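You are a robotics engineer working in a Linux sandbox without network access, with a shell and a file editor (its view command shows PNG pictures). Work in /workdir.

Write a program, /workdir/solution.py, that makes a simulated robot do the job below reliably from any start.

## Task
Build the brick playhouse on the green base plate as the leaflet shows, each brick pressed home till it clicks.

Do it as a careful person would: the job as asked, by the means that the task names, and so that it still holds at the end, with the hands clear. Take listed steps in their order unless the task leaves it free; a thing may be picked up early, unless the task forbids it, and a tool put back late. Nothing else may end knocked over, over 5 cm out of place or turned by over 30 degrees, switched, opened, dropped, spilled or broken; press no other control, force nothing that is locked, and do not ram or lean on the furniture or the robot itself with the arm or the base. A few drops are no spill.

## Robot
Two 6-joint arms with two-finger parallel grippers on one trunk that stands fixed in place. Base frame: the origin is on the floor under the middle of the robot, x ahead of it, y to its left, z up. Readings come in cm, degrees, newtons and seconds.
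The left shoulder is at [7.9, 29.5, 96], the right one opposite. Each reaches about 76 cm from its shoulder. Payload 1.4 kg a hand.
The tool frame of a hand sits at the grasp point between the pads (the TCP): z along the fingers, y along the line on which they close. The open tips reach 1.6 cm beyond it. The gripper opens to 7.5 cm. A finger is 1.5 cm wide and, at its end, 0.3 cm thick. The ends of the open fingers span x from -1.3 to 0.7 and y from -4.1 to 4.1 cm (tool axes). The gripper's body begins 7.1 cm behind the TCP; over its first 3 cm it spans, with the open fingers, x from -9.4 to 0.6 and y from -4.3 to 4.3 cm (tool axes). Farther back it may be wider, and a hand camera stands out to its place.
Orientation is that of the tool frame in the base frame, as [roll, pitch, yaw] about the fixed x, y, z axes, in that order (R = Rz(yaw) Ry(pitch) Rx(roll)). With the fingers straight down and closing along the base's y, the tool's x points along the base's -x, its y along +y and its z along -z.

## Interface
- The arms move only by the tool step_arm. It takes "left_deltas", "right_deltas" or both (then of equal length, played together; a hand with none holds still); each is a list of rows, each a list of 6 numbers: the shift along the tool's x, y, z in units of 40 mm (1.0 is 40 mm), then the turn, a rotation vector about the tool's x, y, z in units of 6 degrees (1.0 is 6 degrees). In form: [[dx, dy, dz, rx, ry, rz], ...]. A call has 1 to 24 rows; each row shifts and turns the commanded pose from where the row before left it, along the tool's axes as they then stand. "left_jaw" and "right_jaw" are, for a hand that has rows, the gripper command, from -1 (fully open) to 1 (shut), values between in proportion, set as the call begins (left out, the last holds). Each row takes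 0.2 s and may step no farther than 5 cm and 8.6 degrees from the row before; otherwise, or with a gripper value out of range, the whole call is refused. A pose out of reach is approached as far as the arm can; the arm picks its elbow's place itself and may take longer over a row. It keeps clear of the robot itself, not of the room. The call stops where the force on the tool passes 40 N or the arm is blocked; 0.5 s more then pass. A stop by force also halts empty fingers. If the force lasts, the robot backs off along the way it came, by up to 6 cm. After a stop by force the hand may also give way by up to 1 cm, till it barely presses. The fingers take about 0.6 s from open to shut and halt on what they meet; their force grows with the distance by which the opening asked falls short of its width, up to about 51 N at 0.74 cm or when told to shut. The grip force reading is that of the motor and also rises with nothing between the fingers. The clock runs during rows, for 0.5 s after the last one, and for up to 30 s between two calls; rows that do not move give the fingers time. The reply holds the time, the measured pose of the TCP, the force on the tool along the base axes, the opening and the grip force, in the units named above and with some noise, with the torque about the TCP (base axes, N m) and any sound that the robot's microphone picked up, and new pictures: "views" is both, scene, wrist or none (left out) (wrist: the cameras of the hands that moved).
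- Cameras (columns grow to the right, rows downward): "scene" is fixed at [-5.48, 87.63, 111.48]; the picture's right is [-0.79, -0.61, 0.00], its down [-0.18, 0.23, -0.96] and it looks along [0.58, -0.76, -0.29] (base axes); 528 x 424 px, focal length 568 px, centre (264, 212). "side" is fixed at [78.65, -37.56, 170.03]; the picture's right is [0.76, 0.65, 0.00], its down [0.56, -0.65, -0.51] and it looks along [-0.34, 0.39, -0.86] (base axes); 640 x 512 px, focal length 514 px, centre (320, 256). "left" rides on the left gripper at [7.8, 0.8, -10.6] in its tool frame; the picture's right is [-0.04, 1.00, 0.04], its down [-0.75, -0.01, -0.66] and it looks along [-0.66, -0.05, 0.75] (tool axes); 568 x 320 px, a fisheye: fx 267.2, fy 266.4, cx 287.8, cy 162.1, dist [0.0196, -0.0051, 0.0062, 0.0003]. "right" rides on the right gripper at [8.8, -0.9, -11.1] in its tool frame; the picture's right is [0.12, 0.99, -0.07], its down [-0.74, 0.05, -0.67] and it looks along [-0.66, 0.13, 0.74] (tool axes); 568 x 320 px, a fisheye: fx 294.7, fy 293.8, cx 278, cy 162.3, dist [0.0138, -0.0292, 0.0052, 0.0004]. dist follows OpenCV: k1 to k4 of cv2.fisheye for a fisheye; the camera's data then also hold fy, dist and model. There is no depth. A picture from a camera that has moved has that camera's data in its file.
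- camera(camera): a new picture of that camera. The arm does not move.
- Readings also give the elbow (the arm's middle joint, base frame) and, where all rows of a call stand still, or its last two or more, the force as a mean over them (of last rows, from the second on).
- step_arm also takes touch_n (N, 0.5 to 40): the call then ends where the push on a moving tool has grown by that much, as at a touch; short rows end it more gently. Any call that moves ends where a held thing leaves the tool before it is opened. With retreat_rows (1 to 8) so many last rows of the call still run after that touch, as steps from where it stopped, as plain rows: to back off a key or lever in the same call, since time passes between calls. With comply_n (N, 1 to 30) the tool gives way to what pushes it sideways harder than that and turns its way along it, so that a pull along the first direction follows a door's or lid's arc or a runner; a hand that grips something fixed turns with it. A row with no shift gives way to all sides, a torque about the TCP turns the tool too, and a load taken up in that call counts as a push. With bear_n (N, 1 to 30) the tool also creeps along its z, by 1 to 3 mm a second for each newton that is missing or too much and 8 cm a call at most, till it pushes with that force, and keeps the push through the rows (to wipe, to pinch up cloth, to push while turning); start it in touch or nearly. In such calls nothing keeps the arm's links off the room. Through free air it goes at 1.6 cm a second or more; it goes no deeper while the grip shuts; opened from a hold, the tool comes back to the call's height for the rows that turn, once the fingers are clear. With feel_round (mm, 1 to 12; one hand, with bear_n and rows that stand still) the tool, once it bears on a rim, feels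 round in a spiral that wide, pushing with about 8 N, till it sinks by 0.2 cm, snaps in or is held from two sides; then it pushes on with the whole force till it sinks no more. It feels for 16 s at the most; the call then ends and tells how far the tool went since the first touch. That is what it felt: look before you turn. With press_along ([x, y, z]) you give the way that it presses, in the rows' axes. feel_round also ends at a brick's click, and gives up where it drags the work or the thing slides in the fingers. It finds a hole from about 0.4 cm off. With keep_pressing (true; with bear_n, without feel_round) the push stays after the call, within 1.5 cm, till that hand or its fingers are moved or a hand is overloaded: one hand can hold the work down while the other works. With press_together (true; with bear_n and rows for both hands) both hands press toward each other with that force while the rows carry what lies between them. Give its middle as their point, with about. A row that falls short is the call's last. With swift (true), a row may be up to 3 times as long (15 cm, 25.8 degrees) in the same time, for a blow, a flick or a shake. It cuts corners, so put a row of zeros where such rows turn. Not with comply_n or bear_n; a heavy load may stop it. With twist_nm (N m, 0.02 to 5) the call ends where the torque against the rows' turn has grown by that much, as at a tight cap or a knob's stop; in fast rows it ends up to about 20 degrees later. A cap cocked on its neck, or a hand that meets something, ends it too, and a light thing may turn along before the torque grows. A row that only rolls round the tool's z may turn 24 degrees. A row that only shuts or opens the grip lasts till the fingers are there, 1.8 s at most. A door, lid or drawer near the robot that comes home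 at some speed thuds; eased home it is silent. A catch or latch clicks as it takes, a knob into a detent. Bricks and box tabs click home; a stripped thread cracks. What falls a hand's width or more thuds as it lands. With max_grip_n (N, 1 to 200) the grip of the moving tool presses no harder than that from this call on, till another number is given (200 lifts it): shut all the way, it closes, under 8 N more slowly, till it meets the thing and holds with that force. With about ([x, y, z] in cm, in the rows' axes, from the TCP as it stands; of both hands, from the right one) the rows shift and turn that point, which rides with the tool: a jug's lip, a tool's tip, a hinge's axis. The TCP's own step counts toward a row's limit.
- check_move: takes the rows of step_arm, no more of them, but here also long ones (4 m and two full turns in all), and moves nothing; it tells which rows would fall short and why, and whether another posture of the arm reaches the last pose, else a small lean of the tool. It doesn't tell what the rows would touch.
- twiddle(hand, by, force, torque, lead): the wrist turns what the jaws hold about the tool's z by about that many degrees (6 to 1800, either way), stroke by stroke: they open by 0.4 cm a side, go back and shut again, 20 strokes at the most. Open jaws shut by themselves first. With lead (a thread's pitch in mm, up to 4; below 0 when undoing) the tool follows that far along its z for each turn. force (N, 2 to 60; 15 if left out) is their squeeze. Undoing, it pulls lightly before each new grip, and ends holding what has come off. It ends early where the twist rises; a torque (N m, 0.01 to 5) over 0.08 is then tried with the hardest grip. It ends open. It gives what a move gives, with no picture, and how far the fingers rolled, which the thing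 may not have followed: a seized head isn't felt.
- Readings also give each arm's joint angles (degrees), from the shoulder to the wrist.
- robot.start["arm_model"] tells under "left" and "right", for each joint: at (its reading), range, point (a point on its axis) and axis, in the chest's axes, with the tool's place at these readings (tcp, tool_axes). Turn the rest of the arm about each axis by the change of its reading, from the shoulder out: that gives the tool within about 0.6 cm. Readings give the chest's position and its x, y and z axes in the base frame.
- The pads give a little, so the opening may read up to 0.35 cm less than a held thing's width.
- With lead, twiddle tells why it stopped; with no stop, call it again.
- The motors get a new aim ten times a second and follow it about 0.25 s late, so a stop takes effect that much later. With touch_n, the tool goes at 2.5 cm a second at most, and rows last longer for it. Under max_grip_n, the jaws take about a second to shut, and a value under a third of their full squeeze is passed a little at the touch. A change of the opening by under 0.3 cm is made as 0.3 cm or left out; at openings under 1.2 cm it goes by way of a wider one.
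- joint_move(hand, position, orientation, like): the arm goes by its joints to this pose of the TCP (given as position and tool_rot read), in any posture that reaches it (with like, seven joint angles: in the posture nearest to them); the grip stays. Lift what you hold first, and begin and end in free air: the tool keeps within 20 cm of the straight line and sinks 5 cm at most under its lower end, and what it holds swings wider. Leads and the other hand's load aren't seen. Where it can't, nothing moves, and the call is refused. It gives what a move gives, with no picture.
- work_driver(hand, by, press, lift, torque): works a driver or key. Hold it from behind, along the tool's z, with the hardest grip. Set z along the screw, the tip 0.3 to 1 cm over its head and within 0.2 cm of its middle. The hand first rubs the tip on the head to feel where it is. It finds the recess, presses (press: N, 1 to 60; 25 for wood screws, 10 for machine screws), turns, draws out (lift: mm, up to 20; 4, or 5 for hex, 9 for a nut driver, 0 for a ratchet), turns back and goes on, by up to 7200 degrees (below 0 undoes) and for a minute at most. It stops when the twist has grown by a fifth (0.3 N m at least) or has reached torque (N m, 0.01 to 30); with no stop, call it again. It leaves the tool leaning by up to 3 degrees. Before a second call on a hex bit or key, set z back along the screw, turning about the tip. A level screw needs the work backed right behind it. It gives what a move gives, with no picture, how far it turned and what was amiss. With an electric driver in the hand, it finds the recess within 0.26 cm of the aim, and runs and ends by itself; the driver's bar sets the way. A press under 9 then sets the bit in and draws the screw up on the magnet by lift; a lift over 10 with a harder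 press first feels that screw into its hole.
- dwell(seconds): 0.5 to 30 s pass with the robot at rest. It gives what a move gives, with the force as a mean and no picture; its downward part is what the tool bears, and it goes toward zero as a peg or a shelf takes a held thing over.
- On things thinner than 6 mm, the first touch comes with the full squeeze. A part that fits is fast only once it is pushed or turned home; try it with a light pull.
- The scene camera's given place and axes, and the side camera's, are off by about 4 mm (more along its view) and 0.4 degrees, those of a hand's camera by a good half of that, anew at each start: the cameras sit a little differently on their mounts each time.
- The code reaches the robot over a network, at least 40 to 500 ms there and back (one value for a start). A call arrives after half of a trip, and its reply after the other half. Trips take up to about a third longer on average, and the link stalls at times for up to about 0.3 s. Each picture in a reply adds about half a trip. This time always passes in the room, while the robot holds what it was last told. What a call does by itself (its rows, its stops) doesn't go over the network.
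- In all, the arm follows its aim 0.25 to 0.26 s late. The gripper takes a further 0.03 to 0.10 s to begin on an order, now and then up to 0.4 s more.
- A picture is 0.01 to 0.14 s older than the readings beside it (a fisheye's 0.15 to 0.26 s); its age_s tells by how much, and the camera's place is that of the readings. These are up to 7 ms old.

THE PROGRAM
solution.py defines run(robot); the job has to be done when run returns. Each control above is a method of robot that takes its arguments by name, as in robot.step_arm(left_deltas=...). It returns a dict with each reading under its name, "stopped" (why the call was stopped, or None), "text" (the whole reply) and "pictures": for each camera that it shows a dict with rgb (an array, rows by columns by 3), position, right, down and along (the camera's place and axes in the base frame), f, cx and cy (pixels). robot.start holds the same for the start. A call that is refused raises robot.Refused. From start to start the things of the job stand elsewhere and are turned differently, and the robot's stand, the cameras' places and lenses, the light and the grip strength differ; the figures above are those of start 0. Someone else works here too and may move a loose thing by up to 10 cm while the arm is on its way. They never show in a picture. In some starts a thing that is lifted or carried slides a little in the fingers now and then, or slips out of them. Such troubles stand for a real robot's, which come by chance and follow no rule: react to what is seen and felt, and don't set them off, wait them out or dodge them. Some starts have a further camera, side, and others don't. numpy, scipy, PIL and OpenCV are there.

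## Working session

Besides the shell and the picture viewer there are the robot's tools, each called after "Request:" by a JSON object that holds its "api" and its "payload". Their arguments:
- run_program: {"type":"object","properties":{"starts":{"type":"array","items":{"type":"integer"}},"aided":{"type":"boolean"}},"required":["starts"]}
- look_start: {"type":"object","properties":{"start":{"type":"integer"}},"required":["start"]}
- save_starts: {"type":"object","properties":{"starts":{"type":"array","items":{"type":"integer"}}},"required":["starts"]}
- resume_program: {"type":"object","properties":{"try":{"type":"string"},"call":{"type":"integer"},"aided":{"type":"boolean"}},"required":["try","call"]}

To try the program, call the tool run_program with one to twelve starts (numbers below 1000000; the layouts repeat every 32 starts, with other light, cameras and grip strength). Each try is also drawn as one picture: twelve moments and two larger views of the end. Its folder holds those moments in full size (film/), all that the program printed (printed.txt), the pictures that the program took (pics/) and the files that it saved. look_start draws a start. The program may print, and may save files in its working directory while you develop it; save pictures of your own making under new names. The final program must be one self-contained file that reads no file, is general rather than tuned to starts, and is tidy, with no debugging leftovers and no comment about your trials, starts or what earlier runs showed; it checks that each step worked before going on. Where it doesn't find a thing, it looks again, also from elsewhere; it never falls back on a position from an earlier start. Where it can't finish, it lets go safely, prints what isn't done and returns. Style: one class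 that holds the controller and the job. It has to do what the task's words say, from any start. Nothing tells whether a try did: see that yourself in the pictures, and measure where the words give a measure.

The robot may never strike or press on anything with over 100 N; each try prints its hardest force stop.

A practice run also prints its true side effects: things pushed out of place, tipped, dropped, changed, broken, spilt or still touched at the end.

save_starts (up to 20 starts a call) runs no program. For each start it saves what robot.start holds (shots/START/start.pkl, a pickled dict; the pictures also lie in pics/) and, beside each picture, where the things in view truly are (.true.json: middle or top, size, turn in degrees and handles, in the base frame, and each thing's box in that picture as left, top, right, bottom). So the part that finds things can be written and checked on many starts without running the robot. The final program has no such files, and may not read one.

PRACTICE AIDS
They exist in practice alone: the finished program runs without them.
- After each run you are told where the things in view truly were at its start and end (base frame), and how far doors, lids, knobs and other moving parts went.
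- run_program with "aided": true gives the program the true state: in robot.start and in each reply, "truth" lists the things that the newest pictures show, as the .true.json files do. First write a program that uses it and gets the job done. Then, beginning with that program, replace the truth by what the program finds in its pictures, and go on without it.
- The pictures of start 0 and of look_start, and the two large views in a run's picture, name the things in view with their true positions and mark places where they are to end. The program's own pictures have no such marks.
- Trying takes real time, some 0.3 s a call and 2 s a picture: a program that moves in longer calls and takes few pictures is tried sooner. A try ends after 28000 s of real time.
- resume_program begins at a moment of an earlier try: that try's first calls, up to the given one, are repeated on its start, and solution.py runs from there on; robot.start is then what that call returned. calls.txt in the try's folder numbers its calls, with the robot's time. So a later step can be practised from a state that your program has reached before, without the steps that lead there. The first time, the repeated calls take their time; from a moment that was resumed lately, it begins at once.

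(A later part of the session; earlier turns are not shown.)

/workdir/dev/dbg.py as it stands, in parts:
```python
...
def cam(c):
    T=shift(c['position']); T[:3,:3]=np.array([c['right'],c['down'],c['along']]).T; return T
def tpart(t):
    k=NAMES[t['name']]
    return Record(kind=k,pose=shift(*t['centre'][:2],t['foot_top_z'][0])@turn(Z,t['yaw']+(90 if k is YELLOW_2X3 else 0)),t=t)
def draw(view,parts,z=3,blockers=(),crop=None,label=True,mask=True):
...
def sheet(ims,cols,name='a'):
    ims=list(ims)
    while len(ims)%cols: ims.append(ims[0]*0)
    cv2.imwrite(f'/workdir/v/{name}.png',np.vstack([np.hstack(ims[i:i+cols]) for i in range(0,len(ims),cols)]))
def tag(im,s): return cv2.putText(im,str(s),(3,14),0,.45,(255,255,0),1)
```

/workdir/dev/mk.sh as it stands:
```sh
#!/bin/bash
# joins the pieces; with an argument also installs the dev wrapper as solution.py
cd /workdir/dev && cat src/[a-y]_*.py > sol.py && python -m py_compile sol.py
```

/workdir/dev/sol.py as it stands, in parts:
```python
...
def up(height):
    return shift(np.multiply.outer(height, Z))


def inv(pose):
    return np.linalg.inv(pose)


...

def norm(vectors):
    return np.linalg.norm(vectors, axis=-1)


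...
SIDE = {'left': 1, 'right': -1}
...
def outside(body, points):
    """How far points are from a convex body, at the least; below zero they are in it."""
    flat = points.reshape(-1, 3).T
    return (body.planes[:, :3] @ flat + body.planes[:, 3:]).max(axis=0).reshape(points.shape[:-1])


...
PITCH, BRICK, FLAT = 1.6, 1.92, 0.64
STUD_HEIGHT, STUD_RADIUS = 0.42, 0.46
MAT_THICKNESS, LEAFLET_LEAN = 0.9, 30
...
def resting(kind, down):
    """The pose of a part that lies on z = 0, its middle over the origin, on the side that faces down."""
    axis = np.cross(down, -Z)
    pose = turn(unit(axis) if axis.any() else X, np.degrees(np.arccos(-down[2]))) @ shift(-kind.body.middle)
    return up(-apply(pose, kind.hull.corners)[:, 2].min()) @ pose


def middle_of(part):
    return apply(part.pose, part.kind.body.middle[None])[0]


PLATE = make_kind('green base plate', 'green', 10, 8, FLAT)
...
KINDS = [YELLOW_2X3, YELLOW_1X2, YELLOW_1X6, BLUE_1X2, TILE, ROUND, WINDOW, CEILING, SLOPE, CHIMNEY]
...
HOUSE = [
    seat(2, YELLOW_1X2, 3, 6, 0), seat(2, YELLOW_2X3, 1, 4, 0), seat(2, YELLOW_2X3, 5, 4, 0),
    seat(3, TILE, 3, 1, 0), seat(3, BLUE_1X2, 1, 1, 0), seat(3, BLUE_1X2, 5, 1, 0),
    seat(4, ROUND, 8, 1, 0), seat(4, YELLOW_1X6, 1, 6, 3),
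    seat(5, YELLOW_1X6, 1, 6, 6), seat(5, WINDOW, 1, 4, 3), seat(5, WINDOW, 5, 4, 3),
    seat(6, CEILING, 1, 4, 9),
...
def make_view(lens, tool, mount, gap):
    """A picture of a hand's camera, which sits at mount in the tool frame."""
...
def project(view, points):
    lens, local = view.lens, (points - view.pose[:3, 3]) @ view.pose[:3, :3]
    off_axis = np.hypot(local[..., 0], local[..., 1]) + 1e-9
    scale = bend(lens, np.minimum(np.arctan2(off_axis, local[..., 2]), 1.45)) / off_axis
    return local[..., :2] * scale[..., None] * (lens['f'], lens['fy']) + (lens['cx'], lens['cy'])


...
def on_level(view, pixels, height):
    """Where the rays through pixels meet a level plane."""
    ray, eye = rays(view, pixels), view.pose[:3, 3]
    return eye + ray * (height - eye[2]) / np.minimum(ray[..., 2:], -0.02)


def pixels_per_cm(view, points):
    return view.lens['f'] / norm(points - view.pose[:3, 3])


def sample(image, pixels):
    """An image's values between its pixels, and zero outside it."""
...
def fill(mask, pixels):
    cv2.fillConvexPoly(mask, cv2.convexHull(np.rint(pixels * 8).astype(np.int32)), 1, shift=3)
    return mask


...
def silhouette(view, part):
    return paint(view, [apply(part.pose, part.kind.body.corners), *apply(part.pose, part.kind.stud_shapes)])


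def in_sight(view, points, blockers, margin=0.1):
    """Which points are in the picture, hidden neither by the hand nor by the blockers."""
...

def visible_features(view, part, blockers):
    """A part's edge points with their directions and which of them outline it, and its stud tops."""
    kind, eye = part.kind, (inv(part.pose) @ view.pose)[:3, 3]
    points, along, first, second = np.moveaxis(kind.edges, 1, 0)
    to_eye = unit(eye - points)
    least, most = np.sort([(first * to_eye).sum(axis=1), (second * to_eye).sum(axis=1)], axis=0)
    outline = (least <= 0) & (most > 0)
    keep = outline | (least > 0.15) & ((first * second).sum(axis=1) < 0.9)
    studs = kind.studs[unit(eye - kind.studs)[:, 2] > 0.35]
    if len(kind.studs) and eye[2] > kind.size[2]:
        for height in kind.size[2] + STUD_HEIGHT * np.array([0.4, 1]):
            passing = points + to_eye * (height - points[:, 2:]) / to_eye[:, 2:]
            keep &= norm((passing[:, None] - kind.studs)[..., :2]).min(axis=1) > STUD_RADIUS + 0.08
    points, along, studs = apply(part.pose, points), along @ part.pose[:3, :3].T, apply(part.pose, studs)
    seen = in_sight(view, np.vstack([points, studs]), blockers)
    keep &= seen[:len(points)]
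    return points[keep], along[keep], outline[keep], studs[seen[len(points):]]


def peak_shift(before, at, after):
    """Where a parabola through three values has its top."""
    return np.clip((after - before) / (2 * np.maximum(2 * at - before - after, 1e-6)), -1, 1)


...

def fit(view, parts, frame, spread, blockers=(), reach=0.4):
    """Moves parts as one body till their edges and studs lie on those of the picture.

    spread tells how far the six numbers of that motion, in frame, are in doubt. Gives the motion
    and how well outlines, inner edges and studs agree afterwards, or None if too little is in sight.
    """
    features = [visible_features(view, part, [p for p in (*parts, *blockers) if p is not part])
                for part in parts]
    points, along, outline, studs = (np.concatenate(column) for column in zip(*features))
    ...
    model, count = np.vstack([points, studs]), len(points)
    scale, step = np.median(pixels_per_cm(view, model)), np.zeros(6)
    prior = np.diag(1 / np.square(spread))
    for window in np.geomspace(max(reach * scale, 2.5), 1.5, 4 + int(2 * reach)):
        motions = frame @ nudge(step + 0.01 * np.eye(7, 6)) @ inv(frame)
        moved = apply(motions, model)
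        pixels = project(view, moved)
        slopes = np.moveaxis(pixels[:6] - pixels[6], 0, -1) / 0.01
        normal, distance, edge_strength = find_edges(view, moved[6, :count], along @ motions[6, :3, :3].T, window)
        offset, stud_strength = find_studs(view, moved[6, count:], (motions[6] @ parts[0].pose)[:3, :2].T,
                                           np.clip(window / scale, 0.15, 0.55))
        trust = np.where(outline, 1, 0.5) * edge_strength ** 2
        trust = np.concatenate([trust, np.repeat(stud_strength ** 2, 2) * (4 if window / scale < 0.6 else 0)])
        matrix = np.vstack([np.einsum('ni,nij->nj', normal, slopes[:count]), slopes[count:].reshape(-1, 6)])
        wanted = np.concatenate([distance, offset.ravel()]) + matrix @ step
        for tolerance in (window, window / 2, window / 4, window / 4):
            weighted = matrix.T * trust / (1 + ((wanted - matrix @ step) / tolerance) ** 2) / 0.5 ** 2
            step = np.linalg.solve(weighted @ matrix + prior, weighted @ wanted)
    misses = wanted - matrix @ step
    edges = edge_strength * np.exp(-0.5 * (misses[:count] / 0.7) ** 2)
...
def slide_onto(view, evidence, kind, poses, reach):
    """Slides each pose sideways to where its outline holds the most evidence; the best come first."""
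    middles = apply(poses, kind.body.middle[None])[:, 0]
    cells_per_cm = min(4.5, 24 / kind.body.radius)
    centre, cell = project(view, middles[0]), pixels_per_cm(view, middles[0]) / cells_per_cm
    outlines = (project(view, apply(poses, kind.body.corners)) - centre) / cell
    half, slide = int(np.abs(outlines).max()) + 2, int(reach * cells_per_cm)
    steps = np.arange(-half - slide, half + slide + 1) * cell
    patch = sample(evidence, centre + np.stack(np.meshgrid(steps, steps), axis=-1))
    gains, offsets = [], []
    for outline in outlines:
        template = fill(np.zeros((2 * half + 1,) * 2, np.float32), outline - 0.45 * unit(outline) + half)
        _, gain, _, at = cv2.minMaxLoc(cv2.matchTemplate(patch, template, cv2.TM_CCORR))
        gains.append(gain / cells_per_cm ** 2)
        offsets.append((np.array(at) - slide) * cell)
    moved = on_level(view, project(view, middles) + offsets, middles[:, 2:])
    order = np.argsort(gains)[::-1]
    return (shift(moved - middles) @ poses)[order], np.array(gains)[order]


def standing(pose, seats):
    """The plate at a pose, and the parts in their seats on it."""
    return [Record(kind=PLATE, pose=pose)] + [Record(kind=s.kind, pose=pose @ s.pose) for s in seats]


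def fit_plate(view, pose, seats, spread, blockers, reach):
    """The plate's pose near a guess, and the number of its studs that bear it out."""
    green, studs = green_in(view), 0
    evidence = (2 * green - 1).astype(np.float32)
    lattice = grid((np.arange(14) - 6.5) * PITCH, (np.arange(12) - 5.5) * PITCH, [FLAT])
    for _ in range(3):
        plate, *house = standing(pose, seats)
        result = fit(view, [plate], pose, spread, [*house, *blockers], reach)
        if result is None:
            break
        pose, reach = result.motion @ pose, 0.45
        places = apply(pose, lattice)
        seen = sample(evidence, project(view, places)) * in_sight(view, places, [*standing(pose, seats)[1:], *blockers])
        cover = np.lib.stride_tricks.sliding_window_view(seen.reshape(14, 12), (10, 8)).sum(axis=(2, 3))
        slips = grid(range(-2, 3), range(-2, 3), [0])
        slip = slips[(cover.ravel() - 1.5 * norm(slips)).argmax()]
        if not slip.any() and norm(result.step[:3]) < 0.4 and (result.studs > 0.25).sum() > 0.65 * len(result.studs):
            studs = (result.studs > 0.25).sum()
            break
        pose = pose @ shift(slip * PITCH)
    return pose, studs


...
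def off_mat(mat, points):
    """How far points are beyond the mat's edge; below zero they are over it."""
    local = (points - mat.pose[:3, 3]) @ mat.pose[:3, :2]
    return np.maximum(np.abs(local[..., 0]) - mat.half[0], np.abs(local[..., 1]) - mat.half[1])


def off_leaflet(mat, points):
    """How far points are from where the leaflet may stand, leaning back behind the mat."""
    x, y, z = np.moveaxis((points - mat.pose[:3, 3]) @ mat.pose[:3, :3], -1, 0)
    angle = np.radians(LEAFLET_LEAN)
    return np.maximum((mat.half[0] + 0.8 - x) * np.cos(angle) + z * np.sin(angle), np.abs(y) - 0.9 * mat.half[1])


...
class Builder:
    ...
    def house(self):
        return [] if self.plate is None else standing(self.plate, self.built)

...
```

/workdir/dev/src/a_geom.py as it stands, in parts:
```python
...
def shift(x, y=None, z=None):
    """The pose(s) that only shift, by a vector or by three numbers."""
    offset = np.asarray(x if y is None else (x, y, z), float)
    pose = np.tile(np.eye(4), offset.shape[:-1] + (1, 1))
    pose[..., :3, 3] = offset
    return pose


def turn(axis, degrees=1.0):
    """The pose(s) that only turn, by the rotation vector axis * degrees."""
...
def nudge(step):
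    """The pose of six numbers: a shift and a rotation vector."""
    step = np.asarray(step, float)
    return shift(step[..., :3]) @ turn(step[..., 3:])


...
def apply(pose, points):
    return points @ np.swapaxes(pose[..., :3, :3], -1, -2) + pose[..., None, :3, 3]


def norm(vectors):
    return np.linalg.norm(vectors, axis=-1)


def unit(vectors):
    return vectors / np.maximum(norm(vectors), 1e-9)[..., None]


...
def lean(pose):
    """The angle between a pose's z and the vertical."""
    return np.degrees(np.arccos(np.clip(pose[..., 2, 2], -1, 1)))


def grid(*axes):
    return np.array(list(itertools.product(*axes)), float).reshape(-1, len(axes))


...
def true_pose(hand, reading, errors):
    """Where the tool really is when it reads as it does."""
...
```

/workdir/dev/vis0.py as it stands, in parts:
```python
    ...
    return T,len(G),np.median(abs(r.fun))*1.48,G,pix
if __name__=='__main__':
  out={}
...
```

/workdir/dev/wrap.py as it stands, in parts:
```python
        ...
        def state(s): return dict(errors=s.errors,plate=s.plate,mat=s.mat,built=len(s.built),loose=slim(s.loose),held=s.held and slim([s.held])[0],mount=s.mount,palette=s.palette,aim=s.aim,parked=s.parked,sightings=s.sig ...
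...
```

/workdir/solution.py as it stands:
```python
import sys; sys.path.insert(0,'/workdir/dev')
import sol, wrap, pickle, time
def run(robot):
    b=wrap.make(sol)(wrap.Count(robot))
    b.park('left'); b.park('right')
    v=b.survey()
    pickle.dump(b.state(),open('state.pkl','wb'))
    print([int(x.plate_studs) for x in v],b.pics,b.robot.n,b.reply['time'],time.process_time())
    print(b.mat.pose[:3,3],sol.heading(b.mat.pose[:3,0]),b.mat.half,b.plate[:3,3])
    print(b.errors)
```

```bash
cd /workdir/dev
cat > src/e_bricks.py <<'E'


# ---------------------------------------------------------------- finding loose bricks

def palette_of(views, mat):
    """How the mat and the table look to one camera."""
    places = apply(mat.pose, grid(np.arange(-mat.half[0] - 5, mat.half[0]),
                                  np.arange(-mat.half[1] - 8, mat.half[1] + 8), [0]))
    beyond = off_mat(mat, places)
    on, off = (np.median(np.vstack([
        sample(np.dstack([view.tint, view.light]), project(view, own))[in_sight(view, own, [])] for view in views]),
        axis=0) for own in (places[beyond < -1.5], places[beyond > 2]))
    wood = off[:3] / on[:3]
    return Record(tint=on[:3], light=on[3], wood=(wood[0] - wood[2]) / wood.sum())


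def colours_in(view, palette):
    """For each colour of brick, how much each pixel speaks for it (1) or against it (-1)."""
    tint = view.tint / palette.tint
    red, green, blue = np.moveaxis(tint / tint.sum(axis=2, keepdims=True), 2, 0)
    warmth, green, light = red - blue, green - 1 / 3, np.log(view.light / palette.light)
    warm = (warmth - max(0.37, palette.wood + 0.1)) / 0.05
    signs = {'yellow': [warm, (green + 0.005) / 0.015],
             'orange': [warm, (0.02 - green) / 0.015, (green + 0.11) / 0.02],
             'red': [(warmth - 0.25) / 0.05, (-0.085 - green) / 0.03],
             'blue': [(-0.14 - warmth) / 0.05, (0.07 - green) / 0.03],
             'grey': [(min(0.15, 0.035 + palette.wood / 2) - warmth) / 0.02, (warmth + 0.06) / 0.02,
                      (0.03 - np.abs(green)) / 0.01, (light - 0.27) / 0.1]}
    return {colour: np.clip(np.min(terms, axis=0), -1, 1).astype(np.float32) for colour, terms in signs.items()}


def supports(mat, house, point, radius):
    """What a part of that radius near a point may lie on: poses of the surface, and if it is surely level."""
    floor = shift(*point[:2], mat.pose[2, 3])
    beyond = off_mat(mat, point)
    found = [floor] * (beyond < 1) + [up(-MAT_THICKNESS) @ floor] * (beyond > 0)
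    level = not -1 < beyond < radius + 0.5
    if not level:
        downhill = unit(off_mat(mat, point + 0.1 * np.eye(3)) - beyond)
        found += [up(-0.4) @ floor @ turn(np.cross(Z, downhill), angle) for angle in (14, 28)]
    beside = outside(PLATE.body, apply(inv(house[0].pose), floor[None, :3, 3])[0] + 0.3 * Z)
    if beside < radius:
        found, level = found * (beside > 0) + [up(FLAT + STUD_HEIGHT) @ floor], False
    return found, level


def judge(view, part, result, evidence):
    """How well a fitted part explains the picture: about 0.8 where it is right."""
    inside = silhouette(view, part).view(np.uint8)
    width = 2 * int(0.2 * pixels_per_cm(view, middle_of(part))) + 7
    around = cv2.dilate(inside, np.ones((width, width))) > cv2.dilate(inside, np.ones((5, 5)))
    own = evidence[inside > 0]
    filled, spilt = (own > 0).sum() / ((own != 0).sum() + 1), (evidence[around] > 0).sum() / (around.sum() + 1)
    studs = (result.studs.sum() + 0.4 * (1 + 3 * (len(result.studs) == 0))) / (len(result.studs) + 1 + 3 * (len(result.studs) == 0))
    inner = (result.inner.sum() + 1.5) / (len(result.inner) + 5)
    outline = result.outline.sum() / (len(result.outline) + 1)
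    part.terms = np.array([outline, filled, spilt, studs, inner])
    return 0.5 * outline + 0.25 * filled - 0.3 * spilt + 0.25 * studs + 0.1 * inner


def refine(view, kind, pose, level, evidence, blockers):
    """The part of a kind that fits the picture near a pose, with its score, or None."""
    part = Record(kind=kind, pose=pose, level=level)
    spread = (0.7, 0.7, 0.2, 0.7, 0.7, 12) if level else (0.7, 0.7, 0.4, 10, 10, 12)
    frame, reach = shift(middle_of(part)), 0.45
    for _ in range(1 if level else 2):
        result = fit(view, [part], frame, spread, blockers, reach)
        if result is None:
            return None
        part.pose, frame, reach = result.motion @ part.pose, shift(result.step[:3]) @ frame, 0.25
    part.score = judge(view, part, result, evidence) - 0.004 * (result.step[2] / spread[2]) ** 2
    part.seen = in_sight(view, apply(part.pose, kind.edges[:, 0]), blockers, 0).mean()
    part.detail = pixels_per_cm(view, middle_of(part)) * part.seen ** 2
    return part


def identify(view, pixel, evidence, kinds, mat, house, blockers):
    """The part that best explains a patch of colour round a pixel, or None."""
    point, found = on_level(view, pixel, mat.pose[2, 3] + 0.7), []
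    for downs in (slice(0, 1), slice(1, None)):
        guesses = []
        for kind in kinds:
            surfaces, level = supports(mat, house, point, kind.body.radius)
            for surface, down in itertools.product(surfaces, kind.downs[downs]):
                if abs(down[2]) == 1 or lean(surface) < 1:
                    yaws = np.arange(0, 360 / (kind.symmetry if abs(down[2]) == 1 else 1), 30 / kind.body.radius + 3)
                    poses = surface @ turn(Z, yaws) @ resting(kind, down)
                    middle = apply(poses[0], kind.body.middle[None])[0]
                    poses = shift(on_level(view, pixel, middle[2]) - middle) @ poses
                    poses, gains = slide_onto(view, evidence[kind.colour], kind, poses, 0.85 * kind.body.radius)
                    other = np.argmax(poses[:, :3, :3].reshape(-1, 9) @ poses[0, :3, :3].ravel() < 2.7)
                    guesses += [(gains[n], kind, poses[n], level) for n in {0, other}]
        guesses.sort(key=lambda guess: -guess[0])
        for gain, kind, pose, level in guesses[:10]:
            if gain > max(0.72 * guesses[0][0], 1.5):
                part = refine(view, kind, pose, level, evidence[kind.colour], blockers)
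                if part:
                    part.score -= 0.03 * (lean(part.pose) > 50)
                    found.append(part)
        if any(part.score > 0.76 for part in found):
            break
    return max(found, key=lambda part: part.score, default=None)


def find_bricks(view, palette, mat, house, known, kinds):
    """The loose parts as they are after this picture: the known ones checked, and new ones added."""
    colours, kept, unseen = colours_in(view, palette), [], []
    places = on_level(view, np.moveaxis(np.indices(view.light.shape)[::-1], 0, -1), mat.pose[2, 3] + 0.7)
    wanted = (off_mat(mat, places) < 14) & (off_leaflet(mat, places) > 0) & (pixels_per_cm(view, places) > 6)
    free = view.open.copy()

    def claim(part):
        free[cv2.dilate(silhouette(view, part).view(np.uint8), np.ones((3, 3))) > 0] = False

    for part in house[1:]:
        claim(part)
    for old in sorted(known, key=lambda part: -pixels_per_cm(view, middle_of(part))):
        seen = in_sight(view, apply(old.pose, old.kind.edges[:, 0]), house + kept, 0).mean()
        detail = pixels_per_cm(view, middle_of(old)) * seen ** 2
        if seen > 0.6 and detail > min(0.8 * old.detail, 10):
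            new = refine(view, old.kind, old.pose, old.level, colours[old.kind.colour] * free, house + kept)
            if not new or new.score < 0.76 or detail > 1.4 * old.detail:
                unseen.append(old)
                continue
            old = new
        kept.append(old)
        claim(old)
    for colour in sorted({kind.colour for kind in kinds}, reverse=True):
        tried = np.zeros_like(free)
        for _ in range(8):
            mask = cv2.morphologyEx(((colours[colour] > 0) & free).view(np.uint8), cv2.MORPH_CLOSE, np.ones((3, 3)))
            depth = cv2.distanceTransform(mask, cv2.DIST_L2, 3) / pixels_per_cm(view, places) * (wanted & ~tried)
            _, deepest, _, pixel = cv2.minMaxLoc(depth)
            if deepest < 0.5:
                break
            family = ('yellow', 'orange') if colour in ('yellow', 'orange') else (colour,)
            part = identify(view, pixel, {name: colours[name] * free for name in family},
                            [kind for kind in kinds if kind.colour in family], mat, house, house + kept)
            tried |= norm(places - places[pixel[::-1]]) < 2.5
            if part and part.score > 0.5:
                claim(part)
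                rivals = [p for p in kept if outside(p.kind.body, apply(inv(p.pose), middle_of(part)[None]))[0] < 0.3]
                if part.seen > 0.5 and all(part.score > p.score for p in rivals):
                    kept = [p for p in kept if not any(p is rival for rival in rivals)] + [part]
    return kept
E
./mk.sh; cat >> dbg.py <<'E'
def load(run):
    L=[]
    with open(glob.glob(f'/workdir/runs/{run}')[0]+'/views.pkl','rb') as f:
        while True:
            try: L.append(pickle.load(f))
            except EOFError: return L
def vw(l,st=None):
    st=st or l['before']; h=l['hand']; r=l['reply']; c=r['pictures'][h]; e=st['errors'][h]; m=st['mount'][h]
    T=true_pose(h,cam(c)@inv(m),e); v=make_view(c,T,m@nudge(e[7:13]),r[h+'_finger_gap']); v.hand=h; v.tool=T; v.i=l['i']; return v
BY={k.name:k for k in KINDS+[PLATE]}
def fat(P): return [Record(**dict(p,kind=BY[p['kind']])) for p in P]
def around(v,p,parts,z=3,w=90,**k):
    u=project(v,p); return draw(v,parts,z,crop=(u[0]-w/2,u[1]-w/2,w,w),**k)
E
cat > tsurvey.py <<'E'
from dbg import *
import collections
ims=[]
for run in sys.argv[1:]:
  for d in sorted(glob.glob('/workdir/runs/'+run)):
    run=d.split('/')[-1]
    L=load(run); st=pickle.load(open(d+'/state.pkl','rb')); V=[vw(l,st) for l in L if not l['before']['palette']]; mat=st['mat']
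    pal={h:palette_of([v for v in V if v.hand==h],mat) for h in SIDE}
    P=[]; t0=time.time(); house=standing(st['plate'],[])
    for v in V[-8:]+V[:-8]:
        P=find_bricks(v,pal[v.hand],mat,house,P,KINDS)
        for p in P:
            if not hasattr(p,'v'): p.v=v
    T=[tpart(t) for t in L[len(V)-1]['reply'].get('truth',[])]
    cnt=collections.Counter(p.kind.name for p in P); cnt.subtract(s.kind.name for s in HOUSE)
    print(run,'t %.1f'%(time.time()-t0),{k:v for k,v in cnt.items() if v},'wood %.2f'%pal['left'].wood,np.sort([p.score for p in P])[:8])
    for p in P:
        if p.score<.72 or lean(p.pose)>40 or cnt[p.kind.name]>0:
            if '-v' in sys.argv: print('  ',len(ims),p.kind.name,middle_of(p),'lean %d'%lean(p.pose),'%.2f'%p.score,p.terms,'%.1f %.2f'%(p.detail,p.seen))
            ims.append(tag(around(p.v,middle_of(p),[p],2.5),f'{len(ims)} {run[9:]} v{p.v.i}'))
sheet(ims[:40],8)
E
python tsurvey.py '012*' -v
```

```text
Traceback (most recent call last):
  File "/workdir/dev/tsurvey.py", line 11, in <module>
    P=find_bricks(v,pal[v.hand],mat,house,P,KINDS)
  File "/workdir/dev/sol.py", line 770, in find_bricks
    part = identify(view, pixel, {name: colours[name] * free for name in family},
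                    [kind for kind in kinds if kind.colour in family], mat, house, house + kept)
  File "/workdir/dev/sol.py", line 716, in identify
    surfaces, level = supports(mat, house, point, kind.body.radius)
                      ~~~~~~~~^^^^^^^^^^^^^^^^^^^^^^^^^^^^^^^^^^^^^
  File "/workdir/dev/sol.py", line 669, in supports
    found = [floor] * (beyond < 1) + [up(-MAT_THICKNESS) @ floor] * (beyond > 0)
            ~~~~~~~~^~~~~~~~~~~~~~
TypeError: can't multiply sequence by non-int of type 'numpy.bool'
```

```bash
cd /workdir/dev && sed -i 's/    beyond = off_mat(mat, point)$/    beyond = float(off_mat(mat, point))/; s/    beside = outside(PLATE.body, apply(inv(house\[0\].pose), floor\[None, :3, 3\])\[0\] + 0.3 \* Z)/    beside = float(outside(PLATE.body, (inv(house[0].pose) @ floor)[:3, 3] + 0.3 * Z))/' src/e_bricks.py && ./mk.sh && python tsurvey.py '012*' -v
```

```text
012_start19 t 23.6 {'white 3x6 plate': 5, 'yellow 1x6 brick': -1, 'grey tile': 2, 'white window': -1, 'dark grey 2x2 brick': -1} wood 0.20 [0.51 0.53 0.56 0.63 0.64 0.65 0.69 0.7 ]
   0 white 3x6 plate [ 23.88 -10.95  75.2 ] lean 168 0.53 [0.64 0.57 0.06 0.4  0.11] 2.3 0.58
   1 white 3x6 plate [ 22.17 -13.51  74.42] lean 179 0.51 [0.64 0.57 0.09 0.4  0.06] 3.0 0.62
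   2 white 3x6 plate [45.03 27.76 75.48] lean 0 0.95 [0.88 0.99 0.   0.79 0.64] 9.4 1.00
   3 grey tile [ 53.11 -24.41  74.87] lean 0 0.70 [0.62 0.9  0.   0.4  0.67] 9.2 1.00
   4 white 3x6 plate [65.98  7.6  74.95] lean 42 0.56 [0.65 0.92 0.42 0.4  0.33] 8.4 1.00
   5 white 3x6 plate [67.11 -0.43 74.9 ] lean 25 0.69 [0.73 0.8  0.   0.4  0.3 ] 5.4 0.83
   6 white 3x6 plate [75.82 -6.86 74.44] lean 129 0.63 [0.65 0.97 0.22 0.4  0.75] 6.1 1.00
   7 grey tile [26.3  33.21 74.13] lean 6 0.65 [0.69 1.   0.34 0.4  0.54] 7.4 1.00
   8 grey tile [ 50.93 -12.29  75.  ] lean 0 0.64 [0.63 0.81 0.   0.4  0.28] 8.3 1.00
012_start26 t 26.5 {'white window': 1, 'white 3x6 plate': 3, 'yellow 1x2 brick': -1} wood 0.23 [0.52 0.58 0.6  0.66 0.66 0.67 0.73 0.76]
   9 yellow 1x6 brick [ 19.79 -14.03  74.48] lean 151 0.52 [0.48 0.95 0.28 0.4  0.63] 8.5 1.00
   10 white window [21.12 13.86 75.74] lean 0 0.66 [0.57 0.62 0.   0.69 0.51] 8.9 1.00
   11 white 3x6 plate [34.4  20.54 75.41] lean 0 0.96 [0.9  1.   0.   0.78 0.65] 8.3 1.00
   12 white 3x6 plate [57.1  -9.81 74.1 ] lean 35 0.66 [0.67 0.87 0.06 0.4  0.3 ] 6.0 0.86
   13 white 3x6 plate [ 56.39 -16.73  74.21] lean 34 0.67 [0.65 0.91 0.06 0.4  0.29] 3.5 0.67
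   14 white window [29.91 29.4  76.42] lean 0 0.92 [0.89 0.99 0.   0.7  0.5 ] 10.4 1.00
   15 white window [30.91 30.44 76.1 ] lean 89 0.60 [0.63 0.8  0.11 0.4  0.48] 1.8 0.51
   16 white 3x6 plate [ 62.73 -21.8   74.97] lean 123 0.58 [0.66 0.97 0.3  0.4  0.3 ] 6.2 0.90
012_start6 t 25.3 {'orange slope': -1, 'yellow 1x6 brick': 3, 'white 3x6 plate': 2, 'grey tile': 1} wood 0.25 [0.51 0.54 0.55 0.56 0.58 0.58 0.59 0.6 ]
   17 yellow 1x6 brick [28.87  7.13 78.72] lean 90 0.59 [0.65 0.69 0.   0.4  0.19] 7.8 1.00
   18 yellow 1x6 brick [32.01 14.57 78.74] lean 90 0.58 [0.65 0.87 0.15 0.4  0.17] 6.9 1.00
   19 yellow 1x6 brick [ 48.23 -26.99  76.72] lean 0 0.80 [0.84 0.61 0.   0.76 0.43] 10.0 1.00
   20 white 3x6 plate [78.77 -4.56 74.73] lean 21 0.56 [0.48 1.   0.25 0.4  0.41] 5.1 0.81
   21 yellow 1x6 brick [ 27.74 -19.08  78.79] lean 89 0.60 [0.65 0.89 0.12 0.4  0.18] 6.5 1.00
   22 yellow 2x3 brick [ 42.11 -28.    76.08] lean 0 0.68 [0.62 0.81 0.01 0.48 0.55] 7.3 1.00
   23 yellow 1x6 brick [32.73 28.53 78.73] lean 89 0.58 [0.66 0.83 0.16 0.4  0.2 ] 7.9 1.00
   24 grey tile [ 59.01 -32.01  74.56] lean 0 0.68 [0.73 0.97 0.   0.4  0.1 ] 10.8 1.00
   25 white window [ 76.36 -31.51  76.39] lean 33 0.55 [0.57 0.97 0.28 0.4  0.13] 6.9 1.00
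   26 orange slope [ 63.02 -47.06  76.65] lean 0 0.64 [0.5  0.99 0.   0.66 0.48] 11.0 1.00
   27 white 3x6 plate [44.65 -1.61 75.8 ] lean 0 0.82 [0.76 0.99 0.06 0.83 0.38] 11.5 1.00
   28 white 3x6 plate [ 76.02 -22.33  75.34] lean 141 0.54 [0.56 0.88 0.21 0.4  0.3 ] 7.1 1.00
   29 grey tile [ 59.51 -33.83  75.19] lean 0 0.51 [0.47 0.6  0.   0.4  0.28] 5.4 0.89
```

View /workdir/v/a.png

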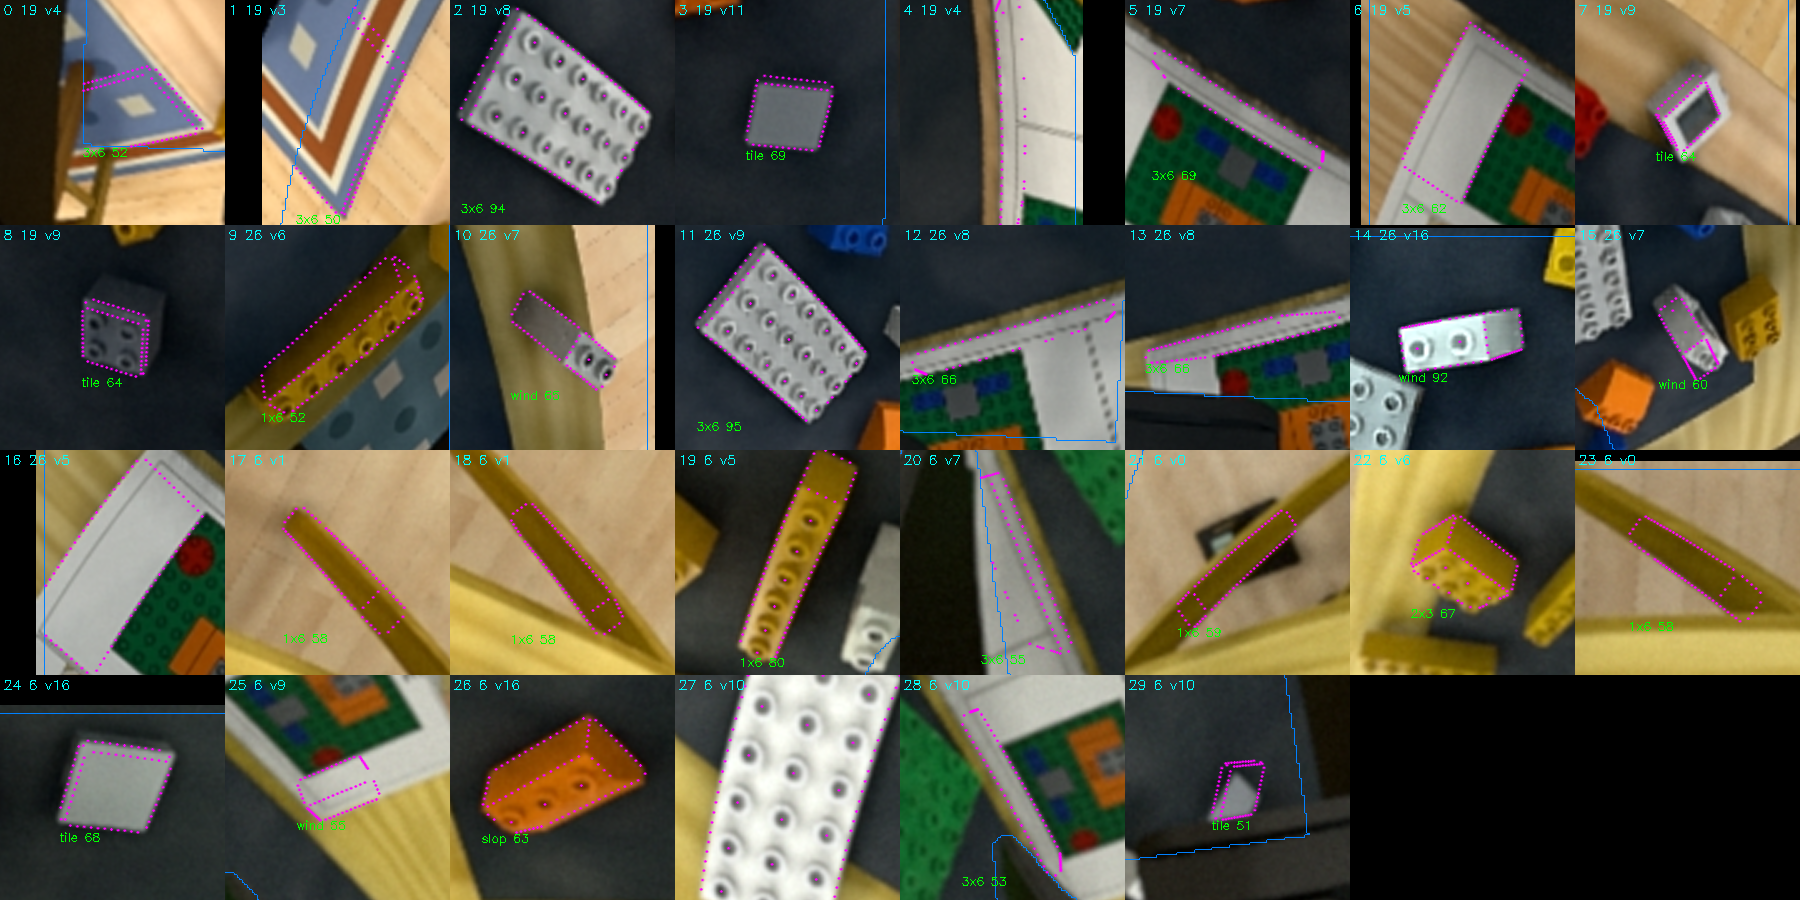

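```bash
cd /workdir/dev && cat > ed.py <<'E'
import sys,glob
def rep(old,new,n=1):
    hits=[f for f in sorted(glob.glob('/workdir/dev/src/*.py')) if old in open(f).read()]
    assert len(hits)==1,(len(hits),old[:70])
    s=open(hits[0]).read(); assert n==0 or s.count(old)==n,(s.count(old),old[:70])
    open(hits[0],'w').write(s.replace(old,new))
def fun(text):
    """replaces the function or method that text defines"""
    import re
    text=text.strip('\n')+'\n'; m=re.match(r'( *)def (\w+)\(',text); ind,name=m.groups()
    pat=re.compile(r'^%sdef %s\(.*?\n(?:(?:%s +.*|)\n)*'%(ind,name,ind),re.M)
    hits=[f for f in sorted(glob.glob('/workdir/dev/src/*.py')) if pat.search(open(f).read())]
    assert len(hits)==1,(name,hits)
    s=open(hits[0]).read(); m=pat.search(s); old=m.group(0); tail=old[len(old.rstrip('\n'))+1:]
    open(hits[0],'w').write(s[:m.start()]+text+tail+s[m.end():])
def show(*names):
    import re
    s=''.join(open(f).read() for f in sorted(glob.glob('/workdir/dev/src/*.py')))
    for name in names:
        m=re.search(r'^( *)def %s\(.*?\n(?:(?:\1 +.*|)\n)*'%name,s,re.M); print(m.group(0).rstrip()+'\n')
if __name__=='__main__': show(*sys.argv[1:])
E
python - <<'E'
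from ed import *
fun('''
def visible_features(view, part, blockers):
    """A part's edge points with their directions and which of them outline it, and its stud tops."""
    kind, eye = part.kind, (inv(part.pose) @ view.pose)[:3, 3]
    points, along, first, second = np.moveaxis(kind.edges, 1, 0)
    to_eye = unit(eye - points)
    least, most = np.sort([(first * to_eye).sum(axis=1), (second * to_eye).sum(axis=1)], axis=0)
    outline = (least <= 0) & (most > 0)
    keep = outline | (least > 0.15) & ((first * second).sum(axis=1) < 0.9)
    along = along * np.sign((np.cross(along, first + second) * to_eye).sum(axis=1, keepdims=True))
    studs = kind.studs[unit(eye - kind.studs)[:, 2] > 0.35]
    if len(kind.studs) and eye[2] > kind.size[2]:
        for height in kind.size[2] + STUD_HEIGHT * np.array([0.4, 1]):
            passing = points + to_eye * (height - points[:, 2:]) / to_eye[:, 2:]
            keep &= norm((passing[:, None] - kind.studs)[..., :2]).min(axis=1) > STUD_RADIUS + 0.08
    points, along, studs = apply(part.pose, points[keep]), along[keep] @ part.pose[:3, :3].T, apply(part.pose, studs)
    seen, studs_seen = np.split(in_sight(view, np.vstack([points, studs]), blockers), [len(points)])
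    return points[seen], along[seen], outline[keep][seen], studs[studs_seen]
''')
fun('''
def find_edges(view, points, along, outline, evidence, reach):
    """Across each edge point, the best change of colour: its direction, distance in pixels and strength.

    On an outline, a change is preferred that has the part's colour on its inner side only.
    """
    pixels = project(view, points)
    tangent = unit(project(view, points + 0.05 * along) - pixels)
    outward = tangent[:, ::-1] * (1, -1)
    steps = np.arange(-np.ceil(2 * reach) - 4, np.ceil(2 * reach) + 5) / 2
    lines = pixels[:, None] + steps[:, None] * outward[:, None]
    colours = sum(sample(view.rgb, lines[:, 2:-2] + aside * tangent[:, None]) for aside in (-1, 0, 1)) / 3
    change = norm(colours[:, 2:] - colours[:, :-2])
    before, at, after = change[:, :-2], change[:, 1:-1], change[:, 2:]
    strength = at / (at + 2 + 0.035 * norm(colours[:, 2:-2])) * ((at >= before) & (at >= after))
    liking = strength ** 3 * np.exp(-0.5 * (steps[4:-4] / reach) ** 2)
    if evidence is not None:
        own = sample(evidence, lines)
        ending = (own[:, :-8] - own[:, 8:]) / 2
        liking *= np.where(outline[:, None], 3 ** ending, 3 ** -np.abs(ending))
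    best = np.arange(len(at)), liking.argmax(axis=1)
    distance = steps[4:-4][best[1]] + peak_shift(before[best], at[best], after[best]) / 2
    return outward, distance, strength[best]
''')
rep('def fit(view, parts, frame, spread, blockers=(), reach=0.4):','def fit(view, parts, frame, spread, blockers, reach, evidence=None):')
rep('find_edges(view, moved[6, :count], along @ motions[6, :3, :3].T, window)','find_edges(view, moved[6, :count], along @ motions[6, :3, :3].T,\n                                                     outline, evidence, window)')
rep("        trust = np.where(outline, 1, 0.5) * edge_strength ** 2","        trust = np.where(outline, 1, 0.5 if window < 2 else 0.15) * edge_strength ** 2")
rep('result = fit(view, [part], frame, spread, blockers, reach)','result = fit(view, [part], frame, spread, blockers, reach, evidence)')
rep('[*house, *blockers], reach)','[*house, *blockers], reach, evidence)')
rep('''def norm(vectors):
    return np.linalg.norm(vectors, axis=-1)''','''def norm(vectors):
    return np.sqrt(np.einsum('...i,...i', vectors, vectors))''')
rep('''    outlines = (project(view, apply(poses, kind.body.corners)) - centre) / cell
''','''    corners = apply(poses, kind.body.corners)
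    outlines, upper = (project(view, corners) - centre) / cell, corners[..., 2] > corners[..., 2].min() + 0.3
''')
rep('''    for outline in outlines:
        template = fill(np.zeros((2 * half + 1,) * 2, np.float32), outline - 0.45 * unit(outline) + half)
''','''    for outline, top in zip(outlines - 0.45 * unit(outlines) + half, upper):
        template = sum(fill(np.zeros((2 * half + 1,) * 2, np.float32), face) for face in (outline, outline[top])) / 2
''')
rep('''    return {colour: np.clip(np.min(terms, axis=0), -1, 1).astype(np.float32) for colour, terms in signs.items()}
''','''    colours = {colour: np.clip(np.min(terms, axis=0), -1, 1).astype(np.float32) for colour, terms in signs.items()}
    for evidence in colours.values():
        evidence[ndimage.binary_fill_holes(evidence > 0) & (evidence <= 0)] = 0.5
    return colours
''')
rep('''def supports(''','''def detail_at(view, points):
    """How well things at these points show: in pixels to the cm, and less where seen at a slant."""
    return pixels_per_cm(view, points) * np.clip(1.25 * unit(view.pose[:3, 3] - points)[..., 2], 0, 1)


def supports(''')
rep("    part.detail = pixels_per_cm(view, middle_of(part)) * part.seen ** 2","    part.detail = detail_at(view, middle_of(part)) * part.seen ** 2")
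rep("        detail = pixels_per_cm(view, middle_of(old)) * seen ** 2","        detail = detail_at(view, middle_of(old)) * seen ** 2")
rep('''    wanted = (off_mat(mat, places) < 14) & (off_leaflet(mat, places) > 0) & (pixels_per_cm(view, places) > 6)
    free = view.open.copy()
''','''    scales, ahead = pixels_per_cm(view, places), (places - mat.pose[:3, 3]) @ mat.pose[:3, 0]
    wanted = (off_mat(mat, places) < 16) & (np.abs(ahead) < mat.half[0] + 6) & (detail_at(view, places) > 6.5)
    wanted &= off_leaflet(mat, places) > 1
    free = view.open & (off_leaflet(mat, places) > -0.5)
''')
rep("/ pixels_per_cm(view, places) * (wanted & ~tried)","/ scales * (wanted & ~tried)")
fun('''
def identify(view, pixel, evidence, kinds, mat, house, blockers):
    """The part that best explains a patch of colour round a pixel, or None."""
    point, found = on_level(view, pixel, mat.pose[2, 3] + 0.7), []
    for downs in (slice(0, 1), slice(1, None)):
        guesses = []
        for kind in kinds:
            (surfaces, level), own = supports(mat, house, point, kind.body.radius), []
            for surface, down in itertools.product(surfaces, kind.downs[downs]):
                if abs(down[2]) == 1 or lean(surface) < 1:
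                    yaws = np.arange(0, 360 / (kind.symmetry if abs(down[2]) == 1 else 1), 36 / kind.body.radius)
                    poses = surface @ turn(Z, yaws) @ resting(kind, down)
                    middle = apply(poses[0], kind.body.middle[None])[0]
                    poses = shift(on_level(view, pixel, middle[2]) - middle) @ poses
                    poses, gains = slide_onto(view, evidence[kind.colour], kind, poses, 0.85 * kind.body.radius)
                    other = np.argmax(poses[:, :3, :3].reshape(-1, 9) @ poses[0, :3, :3].ravel() < 2.7)
                    own += [Record(gain=gains[n], kind=kind, pose=poses[n], level=level) for n in {0, other}]
            guesses += sorted(own, key=lambda guess: -guess.gain)[:4]
        for guess in guesses:
            if guess.gain > max(0.55 * max(guess.gain for guess in guesses), 1.2):
                found.append(refine(view, guess.kind, guess.pose, guess.level, evidence[guess.kind.colour], blockers))
        found = [part for part in found if part]
        if any(part.score > 0.78 for part in found):
            break
    return max(found, key=lambda part: part.score, default=None)
''')
rep("- 0.004 * (result.step[2] / spread[2]) ** 2","- 0.004 * (result.step[2] / spread[2]) ** 2\n    part.score -= 0.03 * (lean(part.pose) > 50)")
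E
./mk.sh; python - <<'E'
s=open('tsurvey.py').read()
s=s.replace("    for p in P:\n        if p.score<.72","""    if '-e' in sys.argv:
      off=st['plate'][:3,3]-T[0].pose[:3,3]
      for t in T[1:]:
        c=[p for p in P if p.kind is t.kind and norm(p.pose[:3,3]-t.pose[:3,3])<3]
        if c and t.t['tilt']==0: print(c[0].v.hand[0]+str(c[0].v.i),(c[0].pose[:3,3]-t.pose[:3,3]-off).round(1),end=' ')
      print()
    for p in P:\n        if p.score<.72""")
open('tsurvey.py','w').write(s)
E
python -m cProfile -o /tmp/p tsurvey.py '012*' -v -e; python -c "
import pstats; pstats.Stats('/tmp/p').sort_stats('cumtime').print_stats('sol.py',14)" | tail -18 | cut -c1-100
```

```text
012_start19 t 7.9 {'yellow 1x6 brick': -1} wood 0.20 [0.63 0.7  0.76 0.78 0.79 0.81 0.82 0.82]
l14 [0.  0.1 0.2] l15 [0.1 0.3 0.1] l16 [-0.4 -0.   0.4] r11 [-0.6 -0.6 -0.2] l16 [-0.2  0.1 -0.1] l17 [-0.3  0.1 -0. ] l17 [-0.2 -0.1  0.1] r11 [-0.6 -0.8 -0.2] l16 [-0.2 -0.   0.2] r8 [-0.2 -0.1  0.4] l15 [-0.1  0.2  0.5] r13 [-0.1 -0.3  0.3] 
   0 grey tile [ 53.11 -24.41  74.88] lean 0 0.70 [0.63 0.89 0.   0.4  0.67] 9.2 1.00
   1 white window [26.15 32.51 74.57] lean 92 0.63 [0.55 0.85 0.   0.4  0.72] 6.0 1.00
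012_start26 t 6.7 {'yellow 2x3 brick': -1, 'orange slope': -1, 'blue 1x2 brick': -1, 'yellow 1x2 brick': -1} wood 0.23 [0.59 0.76 0.77 0.79 0.81 0.82 0.83 0.84]
r9 [ 0.4 -0.3  0.4] r9 [ 0.6 -0.5  0.1] l17 [ 0.1 -0.  -0. ] l3 [ 0.1 -0.5  0.2] r12 [-0.   0.4 -0.1] r6 [ 0.8 -0.4  0.5] l16 [-0.4  1.   0. ] l17 [-0.   0.1 -0. ] r9 [ 0.2 -0.5  0.5] r11 [-0.3  0.5  0.5] l0 [0.2 0.1 0.2] 
   2 yellow 1x6 brick [ 20.59 -13.78  75.11] lean 13 0.59 [0.58 0.91 0.21 0.4  0.34] 7.0 1.00
012_start6 t 6.1 {'yellow 1x6 brick': -1} wood 0.25 [0.64 0.65 0.69 0.69 0.73 0.76 0.77 0.8 ]
l13 [0.3 0.3 0.3] l12 [0.  0.3 0.3] r16 [ 1.5  0.8 -0.6] l13 [0.6 0.2 0.3] r18 [0.1 0.3 0.2] r16 [0.2 0.  0.7] r18 [-0.1  0.   0.8] l12 [0.  0.4 0.3] r5 [ 0.3 -0.5  0.5] l10 [ 0.6 -0.2  0.7] r1 [-0.1  0.   1.1] r16 [0.3 0.1 0.9] 
   3 yellow 2x3 brick [ 41.73 -27.52  76.85] lean 2 0.69 [0.74 0.98 0.21 0.44 0.35] 7.0 1.00
   4 grey tile [ 59.01 -32.01  74.56] lean 0 0.69 [0.74 0.97 0.   0.4  0.11] 10.1 1.00
   5 orange slope [ 62.99 -47.05  76.68] lean 1 0.64 [0.53 0.99 0.   0.65 0.48] 9.5 1.00
   6 orange slope [ 44.84 -53.46  75.43] lean 14 0.65 [0.46 1.   0.07 0.59 0.46] 5.5 0.76

   ncalls  tottime  percall  cumtime  percall filename:lineno(function)
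       55    0.291    0.005   20.837    0.379 /workdir/dev/sol.py:755(find_bricks)
      119    0.058    0.000   17.105    0.144 /workdir/dev/sol.py:729(identify)
     1483    0.282    0.000   10.098    0.007 /workdir/dev/sol.py:546(slide_onto)
      911    0.022    0.000    7.202    0.008 /workdir/dev/sol.py:712(refine)
     1361    0.459    0.000    6.056    0.004 /workdir/dev/sol.py:499(fit)
     5416    0.189    0.000    1.769    0.000 /workdir/dev/sol.py:481(find_studs)
     3087    0.108    0.000    1.693    0.001 /workdir/dev/sol.py:405(in_sight)
     5416    0.444    0.000    1.336    0.000 /workdir/dev/sol.py:444(find_edges)
    42254    0.751    0.000    1.303    0.000 /workdir/dev/sol.py:355(project)
     1368    0.115    0.000    1.216    0.001 /workdir/dev/sol.py:420(visible_features)
       55    0.139    0.003    1.063    0.019 /workdir/dev/sol.py:660(colours_in)
   101754    0.264    0.000    0.737    0.000 /workdir/dev/sol.py:63(norm)
     3140    0.104    0.000    0.613    0.000 /workdir/dev/sol.py:369(on_level)
    45394    0.137    0.000    0.596    0.000 /workdir/dev/sol.py:351(bend)
```

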